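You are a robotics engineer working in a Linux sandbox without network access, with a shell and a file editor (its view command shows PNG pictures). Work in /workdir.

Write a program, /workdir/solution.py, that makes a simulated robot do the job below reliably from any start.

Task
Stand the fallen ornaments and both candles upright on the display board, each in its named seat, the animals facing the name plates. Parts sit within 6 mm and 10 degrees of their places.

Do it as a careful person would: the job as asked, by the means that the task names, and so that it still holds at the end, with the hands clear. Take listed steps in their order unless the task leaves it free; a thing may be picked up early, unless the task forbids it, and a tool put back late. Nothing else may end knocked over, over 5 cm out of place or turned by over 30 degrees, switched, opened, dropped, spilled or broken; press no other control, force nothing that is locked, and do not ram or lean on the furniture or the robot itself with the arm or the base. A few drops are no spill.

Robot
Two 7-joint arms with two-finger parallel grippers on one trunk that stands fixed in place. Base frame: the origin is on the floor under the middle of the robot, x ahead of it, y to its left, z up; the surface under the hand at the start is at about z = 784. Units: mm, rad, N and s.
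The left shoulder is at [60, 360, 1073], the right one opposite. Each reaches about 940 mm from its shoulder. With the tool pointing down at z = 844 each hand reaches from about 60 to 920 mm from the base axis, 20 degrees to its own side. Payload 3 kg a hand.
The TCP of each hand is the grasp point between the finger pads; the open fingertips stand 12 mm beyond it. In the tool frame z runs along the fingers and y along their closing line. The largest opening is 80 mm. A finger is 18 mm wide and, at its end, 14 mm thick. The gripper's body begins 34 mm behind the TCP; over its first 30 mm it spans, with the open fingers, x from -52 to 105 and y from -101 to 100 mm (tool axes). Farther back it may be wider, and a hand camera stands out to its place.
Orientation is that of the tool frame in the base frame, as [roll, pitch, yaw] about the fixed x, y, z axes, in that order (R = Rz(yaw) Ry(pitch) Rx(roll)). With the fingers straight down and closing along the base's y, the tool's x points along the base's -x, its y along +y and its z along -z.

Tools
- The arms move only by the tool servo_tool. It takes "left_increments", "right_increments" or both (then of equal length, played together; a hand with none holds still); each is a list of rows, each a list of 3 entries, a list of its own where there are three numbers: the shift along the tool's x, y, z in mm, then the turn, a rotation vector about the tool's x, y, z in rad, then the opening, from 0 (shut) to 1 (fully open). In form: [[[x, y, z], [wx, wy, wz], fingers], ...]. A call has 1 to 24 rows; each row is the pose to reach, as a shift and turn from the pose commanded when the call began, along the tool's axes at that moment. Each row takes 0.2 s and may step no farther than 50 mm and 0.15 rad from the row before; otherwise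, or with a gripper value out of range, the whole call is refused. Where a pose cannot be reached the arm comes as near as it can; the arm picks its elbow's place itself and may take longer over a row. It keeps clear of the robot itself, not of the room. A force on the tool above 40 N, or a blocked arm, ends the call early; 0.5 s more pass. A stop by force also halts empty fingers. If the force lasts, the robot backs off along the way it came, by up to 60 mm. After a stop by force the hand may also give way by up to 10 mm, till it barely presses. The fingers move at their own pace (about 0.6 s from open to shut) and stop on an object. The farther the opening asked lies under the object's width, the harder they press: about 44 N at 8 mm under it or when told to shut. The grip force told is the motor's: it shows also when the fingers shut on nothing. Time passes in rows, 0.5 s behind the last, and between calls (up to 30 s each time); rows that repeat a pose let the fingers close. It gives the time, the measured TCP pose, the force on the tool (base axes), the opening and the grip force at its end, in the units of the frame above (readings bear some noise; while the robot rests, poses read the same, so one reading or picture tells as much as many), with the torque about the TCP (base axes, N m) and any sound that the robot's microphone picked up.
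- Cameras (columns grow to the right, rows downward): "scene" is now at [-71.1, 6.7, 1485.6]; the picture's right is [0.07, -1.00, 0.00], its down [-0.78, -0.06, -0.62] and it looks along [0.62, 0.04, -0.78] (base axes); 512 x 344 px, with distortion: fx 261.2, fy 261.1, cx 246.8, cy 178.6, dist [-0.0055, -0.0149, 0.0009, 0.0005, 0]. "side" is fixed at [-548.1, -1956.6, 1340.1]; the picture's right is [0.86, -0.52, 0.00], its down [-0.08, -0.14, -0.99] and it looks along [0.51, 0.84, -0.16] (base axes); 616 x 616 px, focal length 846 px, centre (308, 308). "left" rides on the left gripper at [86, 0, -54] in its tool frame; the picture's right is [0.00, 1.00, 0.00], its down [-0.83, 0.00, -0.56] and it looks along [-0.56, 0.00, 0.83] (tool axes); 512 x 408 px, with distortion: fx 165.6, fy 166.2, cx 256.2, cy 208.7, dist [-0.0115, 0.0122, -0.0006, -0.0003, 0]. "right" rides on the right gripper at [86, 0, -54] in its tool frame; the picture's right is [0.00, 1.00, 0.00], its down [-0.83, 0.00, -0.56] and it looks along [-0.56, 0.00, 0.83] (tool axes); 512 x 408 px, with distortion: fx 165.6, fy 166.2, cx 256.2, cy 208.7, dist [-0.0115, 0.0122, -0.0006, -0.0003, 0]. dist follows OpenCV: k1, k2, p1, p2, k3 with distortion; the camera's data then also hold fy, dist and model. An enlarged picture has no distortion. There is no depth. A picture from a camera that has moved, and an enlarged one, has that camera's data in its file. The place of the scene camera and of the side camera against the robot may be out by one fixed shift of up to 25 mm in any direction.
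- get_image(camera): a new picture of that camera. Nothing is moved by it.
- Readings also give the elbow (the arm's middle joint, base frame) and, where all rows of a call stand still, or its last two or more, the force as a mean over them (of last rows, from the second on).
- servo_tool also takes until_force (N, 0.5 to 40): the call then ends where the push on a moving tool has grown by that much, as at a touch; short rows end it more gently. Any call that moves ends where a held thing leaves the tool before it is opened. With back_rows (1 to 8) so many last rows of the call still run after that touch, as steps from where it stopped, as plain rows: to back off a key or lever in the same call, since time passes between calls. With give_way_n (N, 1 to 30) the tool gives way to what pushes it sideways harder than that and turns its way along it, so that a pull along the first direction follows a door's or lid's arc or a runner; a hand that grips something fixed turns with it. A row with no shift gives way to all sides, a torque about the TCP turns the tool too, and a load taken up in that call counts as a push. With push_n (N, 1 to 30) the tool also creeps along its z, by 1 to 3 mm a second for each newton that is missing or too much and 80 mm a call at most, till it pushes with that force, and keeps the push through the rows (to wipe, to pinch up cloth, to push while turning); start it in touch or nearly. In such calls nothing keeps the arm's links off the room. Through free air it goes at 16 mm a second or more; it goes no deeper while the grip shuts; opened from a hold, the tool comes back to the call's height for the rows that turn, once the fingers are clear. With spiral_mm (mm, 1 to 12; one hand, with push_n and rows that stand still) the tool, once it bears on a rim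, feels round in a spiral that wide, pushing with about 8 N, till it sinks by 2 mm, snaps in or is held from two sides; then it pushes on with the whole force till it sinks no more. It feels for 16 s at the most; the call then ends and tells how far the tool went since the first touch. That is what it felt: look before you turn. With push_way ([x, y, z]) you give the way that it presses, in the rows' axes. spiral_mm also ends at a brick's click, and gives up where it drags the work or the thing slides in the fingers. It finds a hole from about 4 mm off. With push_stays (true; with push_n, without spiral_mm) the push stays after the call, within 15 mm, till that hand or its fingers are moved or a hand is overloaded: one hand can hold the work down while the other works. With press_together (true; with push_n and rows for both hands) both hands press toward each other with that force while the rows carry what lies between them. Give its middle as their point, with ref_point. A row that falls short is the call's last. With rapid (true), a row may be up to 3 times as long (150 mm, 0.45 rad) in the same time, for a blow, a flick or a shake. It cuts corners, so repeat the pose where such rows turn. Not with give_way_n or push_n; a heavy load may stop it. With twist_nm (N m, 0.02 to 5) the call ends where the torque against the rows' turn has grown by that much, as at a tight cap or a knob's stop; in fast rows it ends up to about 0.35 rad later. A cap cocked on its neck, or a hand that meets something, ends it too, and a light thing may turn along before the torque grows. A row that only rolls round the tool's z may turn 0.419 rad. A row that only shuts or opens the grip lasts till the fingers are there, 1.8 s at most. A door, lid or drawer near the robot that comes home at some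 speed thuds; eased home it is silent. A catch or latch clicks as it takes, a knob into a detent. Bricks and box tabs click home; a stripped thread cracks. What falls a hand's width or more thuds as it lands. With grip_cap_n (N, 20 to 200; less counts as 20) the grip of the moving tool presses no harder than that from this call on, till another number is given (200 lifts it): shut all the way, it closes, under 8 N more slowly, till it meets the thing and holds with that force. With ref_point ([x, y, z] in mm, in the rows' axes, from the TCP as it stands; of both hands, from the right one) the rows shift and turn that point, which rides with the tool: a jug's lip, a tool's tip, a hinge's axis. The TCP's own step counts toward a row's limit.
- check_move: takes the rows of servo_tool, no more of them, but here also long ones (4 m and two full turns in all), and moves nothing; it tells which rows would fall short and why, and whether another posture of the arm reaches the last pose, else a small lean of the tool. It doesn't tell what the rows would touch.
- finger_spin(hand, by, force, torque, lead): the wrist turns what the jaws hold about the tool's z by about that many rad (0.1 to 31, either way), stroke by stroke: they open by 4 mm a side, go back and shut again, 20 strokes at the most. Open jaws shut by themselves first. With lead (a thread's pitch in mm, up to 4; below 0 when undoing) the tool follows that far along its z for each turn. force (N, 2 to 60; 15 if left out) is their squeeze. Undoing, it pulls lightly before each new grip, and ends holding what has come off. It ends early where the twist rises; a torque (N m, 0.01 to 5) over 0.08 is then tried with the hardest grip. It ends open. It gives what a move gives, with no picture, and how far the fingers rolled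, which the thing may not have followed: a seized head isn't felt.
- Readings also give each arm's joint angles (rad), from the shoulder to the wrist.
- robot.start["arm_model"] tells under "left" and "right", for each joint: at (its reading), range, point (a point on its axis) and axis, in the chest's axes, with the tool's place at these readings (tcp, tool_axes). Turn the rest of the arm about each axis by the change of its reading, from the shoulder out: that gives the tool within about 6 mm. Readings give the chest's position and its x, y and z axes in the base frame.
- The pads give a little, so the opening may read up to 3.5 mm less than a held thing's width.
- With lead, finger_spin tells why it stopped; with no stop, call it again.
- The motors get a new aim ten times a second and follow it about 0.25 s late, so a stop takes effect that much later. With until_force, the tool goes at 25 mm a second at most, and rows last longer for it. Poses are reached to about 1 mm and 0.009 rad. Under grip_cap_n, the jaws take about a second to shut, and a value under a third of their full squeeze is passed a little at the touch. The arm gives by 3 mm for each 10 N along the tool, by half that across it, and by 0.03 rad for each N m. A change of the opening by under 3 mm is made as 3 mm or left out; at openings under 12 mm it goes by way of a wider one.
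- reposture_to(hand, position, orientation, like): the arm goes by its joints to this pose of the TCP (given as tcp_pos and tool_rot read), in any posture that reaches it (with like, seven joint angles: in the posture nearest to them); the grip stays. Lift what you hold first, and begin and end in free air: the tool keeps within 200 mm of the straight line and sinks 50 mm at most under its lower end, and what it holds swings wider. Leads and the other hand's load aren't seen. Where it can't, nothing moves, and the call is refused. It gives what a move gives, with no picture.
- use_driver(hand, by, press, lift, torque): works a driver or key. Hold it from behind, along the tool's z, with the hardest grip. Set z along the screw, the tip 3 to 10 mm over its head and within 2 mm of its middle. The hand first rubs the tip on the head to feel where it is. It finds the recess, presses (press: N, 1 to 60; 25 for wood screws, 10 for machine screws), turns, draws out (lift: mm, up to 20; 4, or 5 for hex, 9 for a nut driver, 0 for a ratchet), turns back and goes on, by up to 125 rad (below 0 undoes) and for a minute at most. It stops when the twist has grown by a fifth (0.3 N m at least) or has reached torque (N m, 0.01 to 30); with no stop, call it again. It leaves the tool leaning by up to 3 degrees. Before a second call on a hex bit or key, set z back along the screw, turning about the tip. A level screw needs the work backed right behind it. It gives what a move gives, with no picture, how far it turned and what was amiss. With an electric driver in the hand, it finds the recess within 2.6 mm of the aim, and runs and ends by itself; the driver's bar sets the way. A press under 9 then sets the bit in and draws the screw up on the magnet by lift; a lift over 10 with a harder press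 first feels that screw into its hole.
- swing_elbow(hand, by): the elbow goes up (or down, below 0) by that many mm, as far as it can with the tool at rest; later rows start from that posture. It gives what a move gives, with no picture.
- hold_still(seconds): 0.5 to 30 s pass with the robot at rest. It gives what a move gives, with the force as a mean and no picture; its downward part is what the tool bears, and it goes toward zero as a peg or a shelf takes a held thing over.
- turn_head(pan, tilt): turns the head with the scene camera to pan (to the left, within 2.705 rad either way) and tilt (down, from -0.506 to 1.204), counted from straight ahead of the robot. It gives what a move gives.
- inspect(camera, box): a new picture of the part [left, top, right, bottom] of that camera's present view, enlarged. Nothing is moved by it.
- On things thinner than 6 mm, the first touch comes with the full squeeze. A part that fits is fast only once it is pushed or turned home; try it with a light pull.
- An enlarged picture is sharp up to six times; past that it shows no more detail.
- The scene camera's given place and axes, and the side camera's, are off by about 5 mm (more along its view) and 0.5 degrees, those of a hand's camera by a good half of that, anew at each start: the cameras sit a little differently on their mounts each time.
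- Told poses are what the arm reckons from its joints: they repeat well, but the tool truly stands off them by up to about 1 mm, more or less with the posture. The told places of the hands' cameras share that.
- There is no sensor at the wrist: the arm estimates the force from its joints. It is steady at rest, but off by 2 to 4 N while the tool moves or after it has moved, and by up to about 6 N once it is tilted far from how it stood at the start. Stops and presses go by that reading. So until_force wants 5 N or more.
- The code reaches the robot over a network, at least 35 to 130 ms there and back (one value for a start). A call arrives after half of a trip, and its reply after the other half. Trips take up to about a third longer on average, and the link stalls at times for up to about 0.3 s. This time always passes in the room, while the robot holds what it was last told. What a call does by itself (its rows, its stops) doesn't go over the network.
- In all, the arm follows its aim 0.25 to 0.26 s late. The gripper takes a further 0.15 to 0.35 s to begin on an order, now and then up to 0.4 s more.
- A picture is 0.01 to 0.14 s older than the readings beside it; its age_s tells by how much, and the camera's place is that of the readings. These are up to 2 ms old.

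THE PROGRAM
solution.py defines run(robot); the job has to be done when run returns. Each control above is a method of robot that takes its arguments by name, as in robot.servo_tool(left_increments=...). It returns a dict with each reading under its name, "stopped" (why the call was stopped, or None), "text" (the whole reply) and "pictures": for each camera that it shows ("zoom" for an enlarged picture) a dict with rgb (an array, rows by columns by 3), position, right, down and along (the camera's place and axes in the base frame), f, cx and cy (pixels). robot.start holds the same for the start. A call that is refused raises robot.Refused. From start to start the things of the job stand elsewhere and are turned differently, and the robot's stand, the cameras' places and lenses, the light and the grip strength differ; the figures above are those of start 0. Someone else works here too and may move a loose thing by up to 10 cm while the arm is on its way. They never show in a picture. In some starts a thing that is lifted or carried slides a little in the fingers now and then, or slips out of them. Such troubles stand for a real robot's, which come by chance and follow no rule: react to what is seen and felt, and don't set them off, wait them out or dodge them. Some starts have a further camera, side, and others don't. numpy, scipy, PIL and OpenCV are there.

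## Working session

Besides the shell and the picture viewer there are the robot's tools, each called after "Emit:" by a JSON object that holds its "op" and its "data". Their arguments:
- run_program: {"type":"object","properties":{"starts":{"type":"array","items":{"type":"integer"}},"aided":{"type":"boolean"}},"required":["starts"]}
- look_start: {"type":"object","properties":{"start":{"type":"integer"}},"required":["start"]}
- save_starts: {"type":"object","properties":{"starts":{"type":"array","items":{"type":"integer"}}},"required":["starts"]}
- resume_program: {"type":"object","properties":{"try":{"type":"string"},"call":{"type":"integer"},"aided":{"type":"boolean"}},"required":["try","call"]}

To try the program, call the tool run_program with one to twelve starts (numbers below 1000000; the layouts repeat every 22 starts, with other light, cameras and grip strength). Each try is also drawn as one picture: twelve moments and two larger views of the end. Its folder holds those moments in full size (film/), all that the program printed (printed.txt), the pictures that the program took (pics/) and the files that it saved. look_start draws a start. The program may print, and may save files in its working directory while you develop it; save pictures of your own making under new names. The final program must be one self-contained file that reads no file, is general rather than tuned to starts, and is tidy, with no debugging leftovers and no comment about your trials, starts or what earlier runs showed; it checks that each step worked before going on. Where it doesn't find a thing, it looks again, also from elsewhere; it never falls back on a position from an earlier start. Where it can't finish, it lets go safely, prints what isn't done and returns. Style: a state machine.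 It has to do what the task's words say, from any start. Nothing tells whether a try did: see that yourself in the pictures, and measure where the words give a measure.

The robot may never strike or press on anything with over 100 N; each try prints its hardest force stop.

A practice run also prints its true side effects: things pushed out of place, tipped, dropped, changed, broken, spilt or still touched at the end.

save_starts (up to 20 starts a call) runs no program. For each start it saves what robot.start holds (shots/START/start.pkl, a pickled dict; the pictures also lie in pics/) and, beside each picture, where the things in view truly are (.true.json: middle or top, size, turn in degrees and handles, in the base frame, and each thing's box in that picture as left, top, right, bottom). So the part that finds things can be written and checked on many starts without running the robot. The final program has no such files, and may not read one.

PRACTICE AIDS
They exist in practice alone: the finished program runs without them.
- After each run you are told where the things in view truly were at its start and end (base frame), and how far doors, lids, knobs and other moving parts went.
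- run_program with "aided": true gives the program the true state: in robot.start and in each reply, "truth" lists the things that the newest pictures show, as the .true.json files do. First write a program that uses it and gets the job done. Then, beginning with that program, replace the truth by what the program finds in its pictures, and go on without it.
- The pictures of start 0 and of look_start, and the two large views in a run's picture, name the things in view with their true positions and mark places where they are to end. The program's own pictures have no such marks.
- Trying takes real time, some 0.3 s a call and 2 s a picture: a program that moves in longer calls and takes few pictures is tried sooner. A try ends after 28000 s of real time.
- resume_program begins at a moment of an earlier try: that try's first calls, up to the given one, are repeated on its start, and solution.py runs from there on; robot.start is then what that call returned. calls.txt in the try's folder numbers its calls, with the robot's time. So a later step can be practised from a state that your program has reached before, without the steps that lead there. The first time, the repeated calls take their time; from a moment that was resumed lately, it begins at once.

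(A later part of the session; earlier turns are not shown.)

```bash
cd /workdir && cat src/35_shapes.py src/36_room.py
```

```text
# ------------------------------------------------------- the things of the job

ONE, PAIR, ROUND, SQUARE = range(4)
ALL_ROUND, HALF_ROUND = range(0, 360, 10), range(0, 181, 10)
SIDEWAYS = [side + lean for side in (0, 180) for lean in range(-50, 51, 10)]
DEPTHS = ((12.5, 0.0), (9.0, 1.5), (5.5, 6.0))      # how far the fingertips pass the grip's point, and the cost
SIDE_RESTS = ((0, 0), (88, 0), (-88, 0), (113, -4), (-113, -4), (180, -6), (0, 40))


class Grasp:
    """A tool pose in a thing's own frame, with the width that the fingers meet there and what using it costs.

    A rough one may turn the thing, and only does to slide it a little.
    """

    def __init__(self, tool, width, cost=0.0, rough=False):
        self.tool, self.width, self.cost, self.rough = tool, width, cost, rough
        self.opening = min(OPENING, 2 * math.ceil((width + 9) / 2))
        self.lean = math.acos(np.clip(-tool[2, 2], -1, 1)) / DEG

    def headroom(self):
        """How far the hand stays above the ground when the thing stands upright."""
        balls = move_balls(self.tool, np.vstack([Gripper.at(self.opening).points, WRIST_BALLS]))
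        return (balls[:, 2] - balls[:, 3]).min()


class Shape:
    """A thing's form. Each part is the hull of some spheres (x, y, z, radius) and has one colour.

    The origin is the middle of the footprint, z is up and x is where an animal looks. Rests are the
    (roll, pitch) at which it can lie; the sign is the colour that it is spotted by. A grip is a point,
    a closing line, the angles about that line to come from, and a cost. A disc (z, radius, up or down)
    is a pale round face. A crease is an edge that shows within the outline: its two ends, the faces
    that meet there and what kind of edge it is.
    """

    def __init__(self, parts, sign, rests, grips, rough_grips=(), folds=1, foliage=(), discs=(), creases=()):
        self.sign, self.folds, self.leafy = sign, folds, bool(foliage)
        self.grips = [(*grip, False) for grip in grips] + [(*grip, True) for grip in rough_grips]
        self.rests = [turn(Y, pitch) @ turn(X, roll) for roll, pitch in rests]
        self.discs, self.creases = discs, creases
        self.foliage = np.array(foliage, float).reshape(-1, 4)
        self.parts, balls = [], [self.foliage]
        for colour, kind, spheres in parts:
            spheres = np.array(spheres, float)
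            if kind in (ONE, PAIR):
                for side in (1, -1)[:1 + kind]:
                    self.parts.append((colour, spheres * (1, side, 1, 1)))
                    balls += [self.strung(a, b) for a, b in itertools.combinations_with_replacement(self.parts[-1][1], 2)]
            else:
                self.parts.append((colour, np.vstack([self.ring(sphere, kind, 32 if kind == ROUND else 4) for sphere in spheres])))
                balls.append(self.packed(spheres[0], spheres[-1], kind))
        self.spheres = np.vstack([spheres for _, spheres in self.parts])
        self.balls = np.unique(np.vstack(balls).round(2), axis=0)
        low, high = (self.spheres[:, :3] - self.spheres[:, 3:]).min(0), (self.spheres[:, :3] + self.spheres[:, 3:]).max(0)
        self.centre, self.radius, self.height = (low + high) / 2, np.linalg.norm(high - low) / 2, high[2]
        self.least_width = (high - low).min()
        marked = np.vstack([self.foliage] + [spheres for colour, spheres in self.parts if colour == sign])
        self.sign_centre = np.average(marked[:, :3], 0, marked[:, 3] ** 2)

    @staticmethod
    def strung(a, b):
        return np.linspace(a, b, 1 + math.ceil(np.linalg.norm((a - b)[:3]) / max(5, 0.8 * min(a[3], b[3]))))

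    @staticmethod
    def ring(sphere, kind, count):
        angles = (np.arange(count) / count + 1 / 8) * 2 * math.pi
        around = np.column_stack([np.cos(angles), np.sin(angles)])
        if kind == SQUARE:
            around /= np.abs(around).max(1, keepdims=True)
        return np.hstack([around * sphere[0], np.tile(sphere[2:], (count, 1))])

    def packed(self, bottom, top, kind, radius=7.0):
        """Balls that line the walls of a round or square part."""
        bottom, top = [np.array([x + r - radius, 0, z + end * (r - radius), radius])
                       for (x, _, z, r), end in ((bottom, -1), (top, 1))]
        if top[2] < bottom[2]:
            return np.zeros((0, 4))
        layers = np.linspace(bottom, top, 2 + int((top[2] - bottom[2]) / 12))
        return np.vstack([self.ring(layer, kind, 8 if top[0] < 13 else 16) for layer in layers])

    def silhouettes(self, local, count):
        """Each part's silhouette for an eye that sees the thing at this pose: corners and supporting lines."""
        angles = np.arange(count) * 2 * math.pi / count
        ways = np.column_stack([np.cos(angles), np.sin(angles)])
        centres, radii = apply(local, self.spheres[:, :3]), self.spheres[:, 3:]
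        along, depth = centres[:, :2] @ ways.T, np.maximum(centres[:, 2:], radii + 1)
        reach = (along * depth + radii * np.sqrt(along ** 2 + depth ** 2 - radii ** 2)) / (depth ** 2 - radii ** 2)
        ends = np.cumsum([0] + [len(spheres) for _, spheres in self.parts])
        outermost = np.array([first + reach[first:end].argmax(0) for first, end in zip(ends, ends[1:])])
        lines = reach[outermost, np.arange(count)]
        normals = unit(np.dstack([np.broadcast_to(ways, lines.shape + (2,)), -lines]))
        return centres[outermost] + normals * radii[outermost], lines, ways

    def outline(self, frame, eye, spacing=1.5):
        """Points on the outline as seen from the eye, their outward normals and what each belongs to."""
        sight = looking(eye, apply(frame, self.centre))
        corners, lines, ways = self.silhouettes(inverse(sight) @ frame, 48)
        sides = (np.roll(corners, -1, 1) - corners).reshape(-1, 3)
        normals = np.cross(sides, unit(corners.reshape(-1, 3)))
        lengths = np.linalg.norm(normals, axis=1)
        ends = np.cumsum(lengths)
        stations = np.arange(spacing / 2, ends[-1], spacing)
        side = np.searchsorted(ends, stations)
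        points = corners.reshape(-1, 3)[side] + sides[side] * (1 - (ends[side] - stations) / lengths[side])[:, None]
        part = side // len(ways)
        outside = (((points[:, :2] / points[:, 2:]) @ ways.T)[:, None] - lines).max(2) * points[:, 2:]
        outside[np.arange(len(points)), part] = 1
        free = outside.min(1) > 0.05
        colours = np.array([colour for colour, _ in self.parts])
        pieces = [(apply(sight, points[free]), unit(normals[side[free]]) @ sight[:3, :3].T, colours[part[free]])]
        for rim in self.disc_rims(frame, eye):
            across = unit(np.cross(np.roll(rim, -1, 0) - np.roll(rim, 1, 0), rim - eye))
            near = (rim - rim.mean(0)) @ unit(eye - rim.mean(0)) > -2
            pieces.append((rim[near], across[near], np.full(near.sum(), "pale")))
        for ends, faces, kind in self.creases:
            (first, last), faces = apply(frame, ends), faces @ frame[:3, :3].T
            if (faces @ unit(eye - (first + last) / 2)).min() > 0.15:
                line = np.linspace(first, last, int(np.linalg.norm(last - first) / spacing))
                pieces.append((line, unit(np.cross(last - first, line - eye)), np.full(len(line), kind)))
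        return [np.concatenate(column) for column in zip(*pieces)]

    def disc_rims(self, frame, eye):
        """The rims of the discs that face the eye."""
        own = apply(inverse(frame), eye)
        return [apply(frame, self.ring((radius, 0, z, 0), ROUND, 48)[:, :3])
                for z, radius, facing in self.discs if unit(own - Z * z)[2] * facing > 0.2]

    def landmarks(self, frame):
        """A few points spread over the thing."""
        return apply(frame, self.spheres[::1 + len(self.spheres) // 16, :3])

    def lowest(self, frame):
        """Height of the lowest point, foliage aside."""
        return float((apply(frame, self.spheres[:, :3])[:, 2] - self.spheres[:, 3]).min())

    def resting(self, rotation, place):
        """The pose with this rotation that has its centre over a place on the ground."""
        frame = pose(rotation, np.asarray(place, float) - rotation @ self.centre)
        return shifted(frame, Z * (place[2] - self.lowest(frame)))

    def variants(self, frame):
        """All poses that cannot be told from this one."""
        count = 1 if self.leafy else self.folds
        if self.discs and abs(frame[2, 2]) < 0.7:
            frame = tool_pose(frame[:3, 3], frame[:3, 2], Z)
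        return np.array([frame @ pose(turn(Z, 360 * k / count)) for k in range(count)])

    def grasps(self):
        """All ways to grip along the grips that keep the hand clear of the thing."""
        found = []
        for point, closing, angles, cost, rough in self.grips:
            across = unit(np.cross(closing, np.cross(-Z if abs(closing[2]) < 0.7 else Y, closing)))
            for angle, flip, (depth, toll) in itertools.product(angles, (1, -1), DEPTHS):
                tool = backed(tool_pose(point, turn(closing, angle) @ across, closing * flip), FINGERTIP - depth)
                balls = move_balls(inverse(tool), self.balls)
                outside = np.maximum(np.abs(balls[:, [0, 2]] - (0, PAD_MIDDLE)) - 9, 0)
                bulge = balls[:, 3] ** 2 - (outside ** 2).sum(1)
                sides, bulge = balls[bulge > 0, 1], np.sqrt(bulge[bulge > 0])
                if not len(sides):
                    continue
                low, high = (sides - bulge).min(), (sides + bulge).max()
                grasp = Grasp(tool @ pose(None, Y * (low + high) / 2), high - low, cost + toll, rough)
                balls[:, 1] -= (low + high) / 2
                swept = np.vstack([balls + (0, 0, back, 0) for back in (0, 8, 16, 28)])
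                slack = (Gripper.at(grasp.opening).boxes.distance(swept[:, :3]) - swept[:, 3]).min()
                pinched = (Gripper.at(grasp.width + 1).boxes.distance(balls[:, :3]) - balls[:, 3]).min()
                if slack > 1.5 and pinched > -0.5 and abs(low + high) < 10:
                    grasp.cost += max(0, 4 - slack) / 3
                    found.append(grasp)
        return found


def animal_grips(waist, height, hip, shoulder, feet):
    """Across the flanks, from back to belly between the legs, or from back to feet. Places are along the body."""
    grips = [((waist, 0, height), Y, ALL_ROUND, 0)]
    grips += [((x, 0, height - 2), Y, range(-40, 41, 10), abs(x - waist) / 40)
              for x in (hip, (hip + waist) / 2, (waist + shoulder) / 2, shoulder)]
    for roll in range(-30, 31, 10):
        closing = turn(X, roll) @ Z
        grips += [((waist - back, 0, height), closing, SIDEWAYS, abs(roll) / 100 + back / 20) for back in (0, 3)]
        grips += [((x, 0, height) - 9 * closing, closing, SIDEWAYS, 0.5 + abs(roll) / 50) for x in feet if abs(roll) < 30]
    return grips


def head_grips(x, z):
    """By the head of an animal that lies on its side."""
    return [((x, 0, z), turn(Y, pitch) @ Z, ALL_ROUND[::2], 0) for pitch in (-40, -20, 0, 20, 40)]


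def pot_grips():
    """From each of the four sides, under the leaves; the higher, the nearer to the centre of weight."""
    return [(turn(Z, yaw) @ (-19.5, 0, z), turn(Z, yaw) @ Y, range(-60, -121, -10), (64 - z) / 8)
            for yaw in range(0, 360, 90) for z in (34, 44, 54, 64)]


def pot_creases():
    """The corners of the walls, and both borders of the light band round the top."""
    side = [([(26.4, 26.4, 8), (33.9, 33.9, 72)], [X, Y], "corner"),
            ([(35.5, -31, 81), (35.5, 31, 81)], [X, Z], "band"), ([(33.8, 30, 82.4), (33.8, -30, 82.4)], [Z], "band")]
    return [(ends @ turn(Z, yaw), faces @ turn(Z, yaw), kind) for yaw in range(0, 360, 90) for ends, faces, kind in side]


SHAPES = {
    "lion": Shape([
        ("ochre", ONE, [(-19.2, 0, 36.7, 11.4), (19.1, 0, 36.8, 13.4)]),
        ("brown", ONE, [(31.3, 0, 44.8, 16.1)]),
        ("ochre", ONE, [(43.2, 0, 45.8, 9.6), (53.3, 0, 41.9, 5.1)]),
        ("ochre", PAIR, [(-21.1, 8.5, 29.6, 6.1), (-21.2, 8.6, 4.2, 4.2)]),
        ("ochre", PAIR, [(21.2, 8.6, 29.4, 6.0), (21.2, 8.6, 4.2, 4.2)]),
        ("ochre", ONE, [(-30.6, 0, 41.5, 1.6), (-41.6, 0, 20.9, 2.4)])],
        "ochre", SIDE_RESTS, animal_grips(0, 37, -18, 23, (-19,)), head_grips(31, 45)),
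    "panda": Shape([
        ("white", ONE, [(-15.0, 0, 33.5, 16.6), (6.9, 0, 34.6, 17.1)]),
        ("black", ONE, [(17.7, 0, 35.0, 16.9)]),
        ("white", ONE, [(38.9, 0, 40.0, 13.6), (50.7, 0, 36.4, 6.7)]),
        ("black", PAIR, [(36.0, 10.7, 52.0, 3.9)]),
        ("black", PAIR, [(-19.0, 10.2, 24.1, 7.5), (-19.2, 10.1, 5.3, 5.3)]),
        ("black", PAIR, [(19.0, 10.0, 25.8, 7.6), (19.1, 10.1, 5.4, 5.4)]),
        ("black", ONE, [(-11.6, 0, 26.7, 9.8), (12.4, 0, 27.2, 9.7)])],
        "black", SIDE_RESTS, animal_grips(0, 34, -17, 19, (-17, 17)), head_grips(39, 40)),
    "rhino": Shape([
        ("slate", ONE, [(-18.0, 0, 36.1, 16.4), (18.9, 0, 36.6, 17.8)]),
        ("slate", ONE, [(31.2, 0, 36.1, 13.1), (55.2, 0, 27.4, 7.3)]),
        ("slate", ONE, [(57.5, 0, 33.6, 3.4), (63.2, 0, 48.0, 0.8)]),
        ("slate", PAIR, [(36.3, 6.8, 49.6, 1.8)]),
        ("slate", PAIR, [(-19.8, 10.8, 27.5, 8.6), (-20.0, 11.2, 6.0, 6.0)]),
        ("slate", PAIR, [(20.3, 10.7, 28.9, 8.6), (20.1, 11.2, 6.0, 6.0)]),
        ("slate", ONE, [(-33.3, 0, 41.2, 2.3), (-38.0, 0, 26.4, 1.5)])],
        "slate", SIDE_RESTS, animal_grips(0, 36, -18, 20, (-18, 18)), head_grips(44, 32)),
    "tiger": Shape([
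        ("orange", ONE, [(-22.3, 0, 40.3, 12.9), (21.1, 0, 35.5, 13.4)]),
        ("orange", PAIR, [(27.4, 4.1, 49.6, 8.2), (31.2, 8.3, 39.9, 8.6)]),
        ("orange", ONE, [(31.4, 0, 35.1, 13.2), (50.7, 0, 42.9, 9.2)]),
        ("orange", ONE, [(59.5, 0, 41.7, 13.5), (69.2, 0, 38.1, 9.7), (59.4, 7.5, 35.3, 6.8), (59.4, -7.5, 35.3, 6.8)]),
        ("orange", PAIR, [(55.3, 12.5, 55.9, 3.0), (57.0, 7.7, 50.1, 4.4)]),
        ("orange", ONE, [(28.5, 9.4, 32.1, 6.8), (33.4, 10.1, 5.2, 3.3)]),
        ("orange", ONE, [(34.1, 10.1, 3.8, 3.8), (38.5, 10.1, 2.9, 3.0)]),
        ("orange", ONE, [(28.8, -9.8, 31.4, 6.8), (25.8, -10.3, 7.1, 3.5)]),
        ("orange", ONE, [(27.2, -10.3, 3.9, 3.7), (31.5, -10.2, 3.1, 3.0)]),
        ("orange", ONE, [(-21.5, 7.2, 39.2, 8.4), (-13.6, 9.4, 22.1, 5.6)]),
        ("orange", ONE, [(-17.9, 9.7, 18.2, 3.5), (-15.4, 9.7, 6.0, 3.1)]),
        ("orange", ONE, [(-14.3, 9.8, 3.4, 3.3), (-9.5, 9.9, 2.9, 2.9)]),
        ("orange", ONE, [(-21.3, -7.1, 38.4, 9.5), (-22.2, -10.7, 24.6, 5.9)]),
        ("orange", ONE, [(-25.1, -10.5, 23.1, 5.5), (-39.4, -10.7, 15.2, 3.3)]),
        ("orange", ONE, [(-40.5, -10.8, 14.5, 3.3), (-37.5, -10.7, 3.3, 3.1)]),
        ("orange", ONE, [(-37.0, -10.6, 3.3, 3.3), (-32.6, -10.6, 3.0, 2.9)]),
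        ("orange", ONE, [(-32.0, 0, 45.3, 3.5), (-41.8, 0.3, 38.6, 2.3)]),
        ("orange", ONE, [(-41.9, 0.5, 36.0, 2.3), (-48.3, 2.3, 17.3, 2.0)]),
        ("orange", ONE, [(-49.8, 2.3, 15.7, 2.1), (-59.8, 2.5, 13.6, 1.9)])],
        "orange", SIDE_RESTS, animal_grips(7, 38, -20, 30, (31,)), head_grips(62, 41)),
    "candle": Shape(
        [("gold", ROUND, [(21.5, 0, 2.5, 2.5), (24.7, 0, 61.2, 0.5)])],
        "gold", ((0, 0), (-88, 0), (180, 0)),
        [((0, 0, z), X, HALF_ROUND, abs(z - 33) / 40) for z in (31, 40, 47)] + [((0, 0, 31), Z, (0,), 1.0)],
        [((0, 0, 31), turn(Y, skew) @ X, range(50, 131, 20), abs(skew) / 15) for skew in (-30, -15, 15, 30)]
        + [((0, 0, 31), turn(axis, skew) @ Z, (0,), abs(skew) / 15) for axis in (X, Y) for skew in (-10, 10)],
        folds=12, discs=((0, 15.3, -1), (61.7, 23.4, 1))),
    "spray": Shape([
        ("green", SQUARE, [(15.9, 0, 1.5, 1.5), (16.1, 0, 28.0, 1.5)]),
        ("white", SQUARE, [(16.1, 0, 30.0, 1.5), (16.1, 0, 79.2, 1.5)]),
        ("grey", ROUND, [(10.9, 0, 82.0, 1.2), (10.1, 0, 105.8, 2.0)])],
        "green", ((0, 0), (90, 0)),
        [((0, 0, z), X, HALF_ROUND, abs(z - 46) / 60) for z in (46, 60, 73)], folds=4),
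    "flowers": Shape(
        [("white", SQUARE, [(24.3, 0, 2.5, 2.5), (33.1, 0, 78.6, 3.0)])],
        "leaf", ((0, 0), (0, 84)), pot_grips(), folds=4, creases=pot_creases(),
        foliage=[(-49, -10, 95, 14), (-2, -36, 98, 18), (10, 0, 114, 33), (-86, -4, 131, 36), (-41, 16, 135, 51),
                 (-34, 64, 138, 29), (-86, -56, 142, 24), (-142, -36, 150, 20), (-34, -88, 154, 27), (-30, -4, 162, 63),
                 (-96, 12, 168, 48), (-2, -36, 182, 50), (-90, -72, 194, 36), (-106, -136, 198, 27), (-58, -100, 210, 42),
                 (-58, 48, 210, 40), (-16, -114, 222, 42), (-22, 0, 226, 74), (-86, -160, 234, 23), (-134, -144, 240, 36),
                 (-46, -12, 238, 58), (18, -60, 242, 39), (18, 84, 262, 23), (-76, -128, 270, 30), (2, -44, 270, 56),
                 (10, -120, 274, 21), (-18, -32, 282, 49), (26, -76, 298, 40), (34, 62, 302, 32), (18, 0, 294, 44)]),
}


# ---------------------------------------------- the board and the room round it
# Places are in the board's frame: origin in the middle of its top, x away from the name plates.
# The room's frame is the board's as it is first found.

TABLE_HEIGHT = 784.0
BOARD_HALF = np.array([65.0, 340.0])
BOARD_THICKNESS = 17.0
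POCKET_DEPTH, FELT_DEPTH = 6.0, 3.2
PLATE_X, PLATE_Z, PLATE_HALF = -51.8, 1.0, np.array([9.5, 34.6])
SEAT_X = 11.1
TABLE_TOP = (((-340, -380), (417, 385)), ((-340, 0), (-20, 520)))
FURNITURE = (
    ((-333, -369, -800), (417, 1200, -BOARD_THICKNESS)),                      # table
    ((412, -1500, -800), (700, 1500, 1500)),                                  # wall
    ((-28, 377, -20), (417, 513, 1500)),                                      # pillar
    ((-90, 505, -20), (417, 1200, 1500)),                                     # other people's things
    ((200, -1500, -800), (417, -495, -40)),                                   # dresser
    ((355, -1500, -40), (417, -495, 1500)),                                   # mirror
    ((220, -1500, 140), (417, -510, 1500)))                                   # curtain
BOARD_BOX = ((*-BOARD_HALF, -BOARD_THICKNESS), (*BOARD_HALF, 0))
BEHIND_BOARD = ((70, -480, -20), (417, 385, 205))
FRESHENER = Shape.strung(np.array([0, 0, 20, 46]), np.array([0, 0, 185, 46]))
ROBOT_STAND = ((-400, -500, 0), (170, 500, 742))                              # in the base frame


class Seat:
    def __init__(self, name, y, length, width):
        self.name, self.centre, self.half = name, np.array([SEAT_X, y, 0.0]), np.array([length, width]) / 2
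        self.round = name == "candle"

    def poses(self, board):
        """The ways in which its thing may stand in it; an animal has one, facing the name plate."""
        folds = SHAPES[self.name].folds
        return np.array([board @ pose(turn(Z, 180 + 360 * k / folds), self.centre - Z * POCKET_DEPTH) for k in range(folds)])


SEATS = [Seat("spray", 291.1, 38.9, 38.9), Seat("panda", 207.7, 54.9, 36.4), Seat("rhino", 124.3, 57.9, 39.4),
         Seat("candle", 40.8, 53.4, 53.4), Seat("candle", -42.7, 53.4, 53.4), Seat("lion", -124.2, 57.4, 31.4),
         Seat("tiger", -201.8, 88.4, 33.4), Seat("flowers", -297.6, 59.9, 59.9)]

# The pot comes last, because its flowers overhang the seats beside it.
ORDER = ("panda", "rhino", "lion", "spray", "candle", "candle", "tiger", "flowers")
```

```bash
cd /workdir && cat src/40_hand.py src/60_cell.py src/62_reach.py
```

```text
# -------------------------------------------------------------------- motion

TRAVEL_MARGIN = 22.0
FREE_GAP = 18.0
LONGEST_HOP = 0.9
TOUCH_N, PULL_N, FIRM_N, GRIP_N = 7.0, 15.0, 14.0, 40.0


class Hand:
    """One arm with its gripper: readings, planned travel and guarded straight moves."""

    def __init__(self, cell, name):
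        start = cell.robot.start
        self.cell, self.name = cell, name
        self.arm = Arm(start["arm_model"][name], pose(np.array(start["chest axes"]).T, start["chest position"]))
        self.fingers = min(1.0, start[name + "_width"] / OPENING)
        self.load = self.grasp = None
        self.travelled, self.shunned = 0.0, np.zeros((0, 7))
        self.random = np.random.default_rng(0)
        joints, costs = self.arm.postures(hanging((310, math.copysign(420, self.arm.shoulder[1]), 1080))[None])
        self.home = joints[0, costs[0].argmin()]

    def reading(self, key):
        return self.cell.readings[f"{self.name}_{key}"]

    @property
    def tool(self):
        return pose(Rotation.from_euler("xyz", self.reading("tool_rot")).as_matrix(), self.reading("tcp_pos"))

    @property
    def joints(self):
        return np.array(self.reading("joint angles"))

    @property
    def width(self):
        return self.reading("width")

    @property
    def other(self):
        return self.cell.hands[HANDS[1 - HANDS.index(self.name)]]

    @property
    def load_pose(self):
        return self.tool @ inverse(self.grasp.tool)

    @property
    def lost_load(self):
        return self.load is not None and self.width < 0.5 * self.load.shape.least_width

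    def load_balls(self):
        """The balls of the held thing in the tool frame."""
        return move_balls(inverse(self.grasp.tool), self.load.shape.balls) if self.load else None

    def solid(self, joints=None, opening=None, gripper=True):
        """Boxes and balls of this arm, as an obstacle to the other one."""
        tools, links = self.arm.outline((self.joints if joints is None else joints)[None])
        balls = [links[0], self.arm.column, move_balls(tools[0], WRIST_BALLS)]
        if not gripper:
            return [], balls
        if self.load:
            balls.append(move_balls(tools[0], self.load_balls()))
        return Gripper.at(self.width if opening is None else opening).boxes.moved(tools[0]), balls

    def gap(self, joints, obstacles, opening, load=None):
        """Clearance of the whole arm and of a load (balls in the tool frame) at each posture."""
        tools, links = self.arm.outline(joints)
        gap = np.minimum(obstacles.hand_gap(tools, opening), obstacles.ball_gap(links))
        gap = np.minimum(gap, ball_gaps(move_balls(tools, Gripper.at(opening).points[::3]), self.arm.column))
        if load is not None:
            load = move_balls(tools, load)
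            own = [ball_gaps(one[None], np.vstack([arm[:-4], self.arm.column]))[0] for one, arm in zip(load, links)]
            gap = np.minimum(gap, np.minimum(obstacles.ball_gap(load), own))
        return gap

    def way_free(self, a, b, obstacles, margin):
        joints = np.linspace(a, b, int(np.abs(b - a).max() / 0.045) + 2)
        load = self.load_balls()
        return all(self.gap(part, obstacles, self.width, load).min() >= margin
                   for part in (joints[2::5], joints) if len(part))

    def detours(self, start, goal, count, spread):
        """Postures that put the tool above or beside its straight way."""
        mix = np.clip(self.random.uniform(-0.2, 1.2, (count, 1)), 0, 1)
        joints = start + (goal - start) * mix + self.random.normal(0, spread, (count, 7))
        tools = self.arm.outline(np.vstack([start, goal, joints]))[0]
        offsets = self.random.uniform((-200, -120, 0), (80, 120, 300), (count, 3)) * self.random.random((count, 1)) ** 0.7
        tools[2:, :3, 3] = tools[0, :3, 3] + (tools[1, :3, 3] - tools[0, :3, 3]) * mix + offsets
        joints, found = self.arm.refine(tools[2:], joints, 12, False)
        return joints[found]

    def find_way(self, goal, obstacles):
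        """Postures to pass on a clear way to the goal: a lazily checked road map."""
        start, load = self.joints, self.load_balls()
        ends = self.gap(np.array([start, goal]), obstacles, self.width, load)
        margin = min(TRAVEL_MARGIN, ends.min() - 0.25 * abs(ends.min()) - 1)
        if self.way_free(start, goal, obstacles, margin):
            return [goal]
        for count, spread in ((50, 0.05), (120, 0.25), (240, 0.6)):
            nodes = np.vstack([start, goal, self.detours(start, goal, count, spread)])
            gaps = self.gap(nodes, obstacles, self.width, load)
            usable = (gaps > margin + 3) | (np.arange(len(nodes)) < 2)
            nodes, toll = nodes[usable], np.maximum(0, 50 - gaps[usable]) / 100
            height = self.arm.outline(nodes)[0][:, 2, 3]
            toll += (height - height.min()) / (250 if self.load else 1000)
            length = cdist(*[nodes * (1.5, 1.5, 1, 1.2, 0.7, 0.7, 0.4)] * 2) + 0.2 + (toll[:, None] + toll[None]) / 2
            checked = set()
            for _ in range(3 * count):
                total, before = dijkstra(length, indices=0, return_predecessors=True)
                if not np.isfinite(total[1]):
                    break
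                way = [1]
                while way[0] != 0:
                    way.insert(0, before[way[0]])
                for a, b in zip(way, way[1:]):
                    if (a, b) not in checked and not self.way_free(nodes[a], nodes[b], obstacles, margin):
                        length[a, b] = length[b, a] = 0
                        break
                    checked.add((a, b))
                else:
                    return list(nodes[way[1:]])
        raise Trouble(f"no clear way for the {self.name} hand")

    def hop(self, a, b, tool=None):
        """Goes from posture to posture, in pieces so short that the tool stays near the straight line of each.

        Returns False if the arm has taken another posture on the way.
        """
        tools = self.arm.outline(np.linspace(a, b, 11))[0]
        places, target = tools[:, :3, 3], tools[-1] if tool is None else tool
        astray = np.linalg.norm(places - np.linspace(places[0], places[-1], 11), axis=1).max()
        if astray < 100 and places[:, 2].min() > places[[0, -1], 2].min() - 30 and np.abs(b - a)[:6].max() < LONGEST_HOP:
            try:
                self.check(self.cell.call("reposture_to", hand=self.name, position=target[:3, 3].tolist(),
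                                          orientation=euler(target[:3, :3]), like=b.tolist()))
                if departs(self.tool, target, 8, 5):
                    raise Trouble(f"the {self.name} hand did not arrive")
                return np.abs(self.joints - b).max() < 0.3
            except Refusal:
                if np.abs(b - a).max() < 0.3:
                    self.line(target)
                    return np.abs(self.joints - b).max() < 0.3
        return self.hop(a, (a + b) / 2) and self.hop((a + b) / 2, b, tool)

    def travel(self, goal, tool=None):
        """Goes through free air to a posture. One that it fails to reach is shunned from then on."""
        self.withdraw()
        self.travelled = self.cell.readings["time_s"]
        target = self.arm.outline(goal[None])[0][0] if tool is None else tool
        try:
            for _ in range(4):
                way = [self.joints] + self.find_way(goal, self.cell.obstacles(self))
                if all(self.hop(a, b, tool if b is way[-1] else None) for a, b in zip(way, way[1:])) \
                        or not departs(self.tool, target, 8, 5):
                    return
            raise Trouble(f"the {self.name} arm does not keep to its way")
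        except Trouble:
            self.shunned = np.vstack([self.shunned, goal])
            raise

    def park(self):
        if np.abs(self.joints - self.home).max() > 0.15:
            self.travel(self.home)

    def check(self, reply):
        if self.lost_load:
            raise Trouble(f"the {self.load.name} slipped out of the {self.name} hand")
        if reply["stopped"]:
            raise Trouble(reply["stopped"])

    def line(self, target, step=25.0, touch=None):
        """Moves straight to the target. With touch (N) it ends at a touch, and then returns True."""
        options = {"until_force": touch} if touch else {}
        for _ in range(4):
            change = inverse(self.tool) @ target
            shift, spin = change[:3, 3], rotvec(change[:3, :3])
            count = max(1, math.ceil(max(np.linalg.norm(shift) / step, np.linalg.norm(spin) / 0.1)))
            rows = [[(shift * k / count).tolist(), (spin * k / count).tolist(), self.fingers]
                    for k in range(1, min(count, 24) + 1)]
            reply = self.cell.call("servo_tool", **{self.name + "_increments": rows}, **options)
            if touch and "as much as was asked" in (reply["stopped"] or ""):
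                self.check({"stopped": None})
                return True
            self.check(reply)
            if not departs(self.tool, target, 3, 2):
                break
        if departs(self.tool, target, 6, 3):
            raise Trouble(f"the {self.name} hand fell short")
        return False

    def feel(self, target, step=4.0):
        """Moves toward the target until a touch that recurs at once. Returns how far it is from the target."""
        for attempt in range(5):
            before = self.tool
            if not self.line(target, step, TOUCH_N) or (attempt and difference(before, self.tool)[0] < 2):
                break
        return difference(self.tool, target)[0]

    def withdraw(self):
        """Leaves a tight place by the straight ways that have the most room. A load first rises above the board."""
        obstacles, load = self.cell.obstacles(self), self.load_balls()
        for _ in range(5):
            low = self.load and self.load.shape.lowest(self.load_pose) < self.cell.board[2, 3] + 4
            if not low and self.gap(self.joints[None], obstacles, self.width, load)[0] > FREE_GAP:
                return
            tool, options = self.tool, []
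            back, inward = -tool[:3, 2], unit((self.arm.shoulder - tool[:3, 3]) * (1, 0.3, 0))
            ways = [Z, Z + 0.4 * inward, Z + inward]
            if load is None or back[2] > 0.3:
                ways += [back, back + Z, 3 * back + Z, back + inward]
            for way, toll in zip(unit(ways), (0, 0.1, 0.2, 0.05, 0.1, 0.1, 0.2)):
                tools = np.array([shifted(tool, way * distance) for distance in (3, 8, 15, 22, 30, 40, 50)[:5 if low else 7]])
                path = self.arm.follow(self.joints, tools)
                if path is not None:
                    options.append((np.exp(-self.gap(path, obstacles, self.width, load) / 8).sum() + toll, tools[-1]))
            if not options:
                return
            self.line((options[0] if low else min(options, key=lambda one: one[0]))[1], 6, PULL_N)

    def settle(self, target):
        """Moves straight to the target and takes out the error that remains."""
        for _ in range(3):
            if departs(self.tool, target, 0.35, 0.25):
                self.line(target)

    def open(self, opening):
        self.fingers = float(np.clip(opening / OPENING, 0, 1))
        for _ in range(3):
            if abs(self.width - self.fingers * OPENING) > 2:
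                self.cell.call("servo_tool", **{self.name + "_increments": [[[0, 0, 0], [0, 0, 0], self.fingers]]})

    def shut(self):
        self.fingers = 0.0
        for _ in range(3):
            self.cell.call("servo_tool", grip_cap_n=GRIP_N, **{self.name + "_increments": [[[0, 0, 0], [0, 0, 0], 0.0]]})
            if self.reading("gripper_force") > FIRM_N:
                break
        return self.width


# ------------------------------------------------------- what the robot knows

class Thing:
    """One thing of the job. Its pose is None while it is held or has not been found."""

    def __init__(self, name):
        self.name, self.shape = name, SHAPES[name]
        self.pose = self.picked_at = self.seat = None
        self.picks = self.shifts = self.setbacks = 0
        self.failed_grips = []

    @property
    def balls(self):
        return move_balls(self.pose, self.shape.balls)

    @property
    def centre(self):
        return apply(self.pose, self.shape.centre)


class Cell:
    """The robot with its latest readings, and the places of everything round it."""

    def __init__(self, robot):
        self.robot, self.readings = robot, dict(robot.start)
        self.hands = {name: Hand(self, name) for name in HANDS}
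        self.cameras = {name: Camera(self, name) for name in HANDS + ("scene",)}
        self.things = [Thing(name) for name in ORDER]
        self.freshener = None
        self.board = self.room = None

    def call(self, control, **arguments):
        try:
            reply = getattr(self.robot, control)(**arguments)
        except self.robot.Refused as refusal:
            raise Refusal(f"{control} was refused: {refusal}") from None
        self.readings.update(reply)
        return reply

    def park_hands(self):
        """Takes both hands out of the way, first the one that came last."""
        for hand in sorted(self.hands.values(), key=lambda hand: -hand.travelled):
            hand.park()

    def on_board(self, points):
        return (np.abs(apply(inverse(self.board), points)[..., :2]) < BOARD_HALF).all(-1)

    def in_board(self, points):
        return self.on_board(points) & (points[:, 2] < self.board[2, 3] + 1)

    def on_table(self, point):
        place = apply(inverse(self.room), point)[:2]
        return any((place > low).all() and (place < high).all() for low, high in TABLE_TOP)

    def ground(self, point):
        """About the height of what a thing at this place lies on."""
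        return self.board[2, 3] - (2 if self.on_board(point) else BOARD_THICKNESS - 2)

    def placed(self, without=None):
        return [thing for thing in self.things if thing.pose is not None and thing is not without]

    def free_seats(self, thing):
        taken = [other.seat for other in self.things if other is not thing]
        return [seat for seat in SEATS if seat.name == thing.name and seat not in taken]

    def screens(self, without=None):
        """The balls of everything that stands on the table."""
        freshener = [] if self.freshener is None else [move_balls(self.freshener, FRESHENER)]
        return [thing.balls for thing in self.placed(without)] + freshener

    def obstacles(self, hand=None, without=None, parked=False, more=()):
        """The room and the placed things, and for a given hand the other arm, as it stands or parked."""
        boxes = [(self.room, *box) for box in FURNITURE] + [(self.board, *BOARD_BOX), (np.eye(4), *ROBOT_STAND), *more]
        balls = [one + (0, 0, 0, 2) for one in self.screens(without)]
        if self.freshener is None:
            boxes.append((self.room, *BEHIND_BOARD))
        if hand:
            other_boxes, other_balls = hand.other.solid(hand.other.home if parked else None)
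            boxes, balls = boxes + other_boxes, balls + other_balls
        return Obstacles(boxes, balls)


# ------------------------------------------------------------------ reaching

class Reach:
    """A hand's way to a goal: through free air to the entry, and straight on from there.

    The planners add what it is for: the thing's place at the goal, the grasp on it and its purpose,
    the seat, or the other hand's reach to take the thing over.
    """

    def __init__(self, hand, way, joints, cost, number):
        self.hand, self.entry, self.goal = hand, way[0], way[-1]
        self.joints, self.cost, self.number = joints, cost, number
        self.place = self.grasp = self.purpose = self.seat = self.takes = None

    def enter(self):
        self.hand.travel(self.joints[0], self.entry)


def crowding(gaps, least, ample):
    """What it costs to pass this close to something; under the least gap it cannot be done."""
    return np.where(gaps < least, np.inf, 2 * (np.maximum(0, ample - gaps) / (ample - least)) ** 2)


def reaches(hand, ways, costs, obstacles, limit=192):
    """Yields those of the ways (n, k, 4, 4) that the arm can follow, roughly the cheapest first."""
    order, waiting = np.argsort(costs)[:min(limit, np.isfinite(costs).sum())], []
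    while len(order):
        batch, order = order[:24], order[24:]
        joints, effort = hand.arm.postures(ways[batch, -1])
        links = hand.arm.outline(joints.reshape(-1, 7))[1]
        effort += crowding(obstacles.ball_gap(links), 10, 45).reshape(effort.shape)
        effort += costs[batch, None] + 0.06 * np.abs(joints - hand.joints).sum(2)
        effort += 3 * (np.abs(joints[:, :, None] - hand.shunned).max(3) < 0.4).sum(2)
        for number, postures, efforts in zip(batch, joints, effort):
            waiting += [(efforts[k], number, postures[k]) for k in np.argsort(efforts)[:min(3, np.isfinite(efforts).sum())]]
        waiting.sort(key=lambda one: one[0])
        while waiting and (not len(order) or waiting[0][0] < costs[order[0]] + 1):
            cost, number, posture = waiting.pop(0)
            path = hand.arm.follow(posture, ways[number])
            if path is None:
                continue
            tools, links = hand.arm.outline(path)
            own = ball_gaps(move_balls(tools, np.vstack([Gripper.at(OPENING).points, WRIST_BALLS])), hand.arm.column)
            if obstacles.ball_gap(links).min() > 8 and own.min() > 20:
                waiting = [one for one in waiting if one[1] != number]
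                yield Reach(hand, ways[number], path, cost, number)


def viewpoints(hand, target, attitudes, distances):
    """Tool poses from which the hand's camera looks at the target; an attitude is (yaw, lean)."""
    mount = hand.cell.cameras[hand.name].mount
    tools = [hanging((0, 0, 0), yaw, lean) for yaw, lean in attitudes]
    return np.array([shifted(tool, target - apply(tool @ mount, Z * distance)) for distance in distances for tool in tools])


def plan_view(hand, points, distance, obstacles, screens, toll, leans):
    """A reach for a clear view of the points. The toll gives the costs of the ways (n, 3) from them to the eye."""
    target = points.mean(0)
    tools = viewpoints(hand, target, itertools.product(range(0, 360, 20), leans), (distance, distance + 60, distance + 130))
    eyes = apply(tools, hand.cell.cameras[hand.name].mount[:3, 3])
    costs = crowding(obstacles.hand_gap(tools, hand.width), 20, 45) + np.linalg.norm(eyes - target, axis=1) / 120
    costs += toll(unit(eyes - target)) + [6 * screens.hide(eye, points).mean() for eye in eyes]
    return next(reaches(hand, tools[:, None], costs, obstacles), None)


def plan_look(hand, points, distance, earlier=(), subject=None):
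    """A reach for a view from above, and from another side than the earlier eyes had."""
    def toll(ways):
        apart = np.arccos(np.clip(ways @ unit(np.reshape(earlier, (-1, 3)) - points.mean(0)).T, -1, 1)) / DEG
        return np.maximum(0, 0.7 - ways[:, 2]) * 4 + np.maximum(0, 50 - apart).sum(1) / 12

    cell = hand.cell
    leaves = [move_balls(subject.pose, subject.shape.foliage)] if subject else []
    screens = Obstacles([(np.eye(4), *ROBOT_STAND)], [hand.arm.column, *cell.screens(subject), *leaves])
    return plan_view(hand, points, distance, cell.obstacles(hand, parked=True), screens, toll, (0, 20, -20, 40))


def plan_watch(holder, goal):
    """A reach for the other hand to watch from the side while the holder sets its load down and draws back."""
    cell, shape, tools = holder.cell, holder.load.shape, np.array([shifted(goal, Z * 16), goal, backed(goal, 35), backed(goal, 70)])
    path, room = holder.arm.follow(holder.joints, tools), cell.obstacles(holder.other)
    if path is None:
        return None
    solids = [holder.solid(joints, holder.grasp.opening) for joints in path]
    obstacles = Obstacles(room.boxes.boxes + [box for boxes, _ in solids for box in boxes],
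                          [room.balls] + [one for _, balls in solids for one in balls])
    frame = tools[0] @ inverse(holder.grasp.tool)
    screens = Obstacles(solids[0][0], holder.solid(path[0], gripper=False)[1] + cell.screens() + [move_balls(frame, shape.foliage)])
    return plan_view(holder.other, shape.landmarks(frame), 200, obstacles, screens,
                     lambda ways: 5 * (1 - np.abs(ways @ goal[:3, 1])), (0, 15, 30, 42))
```

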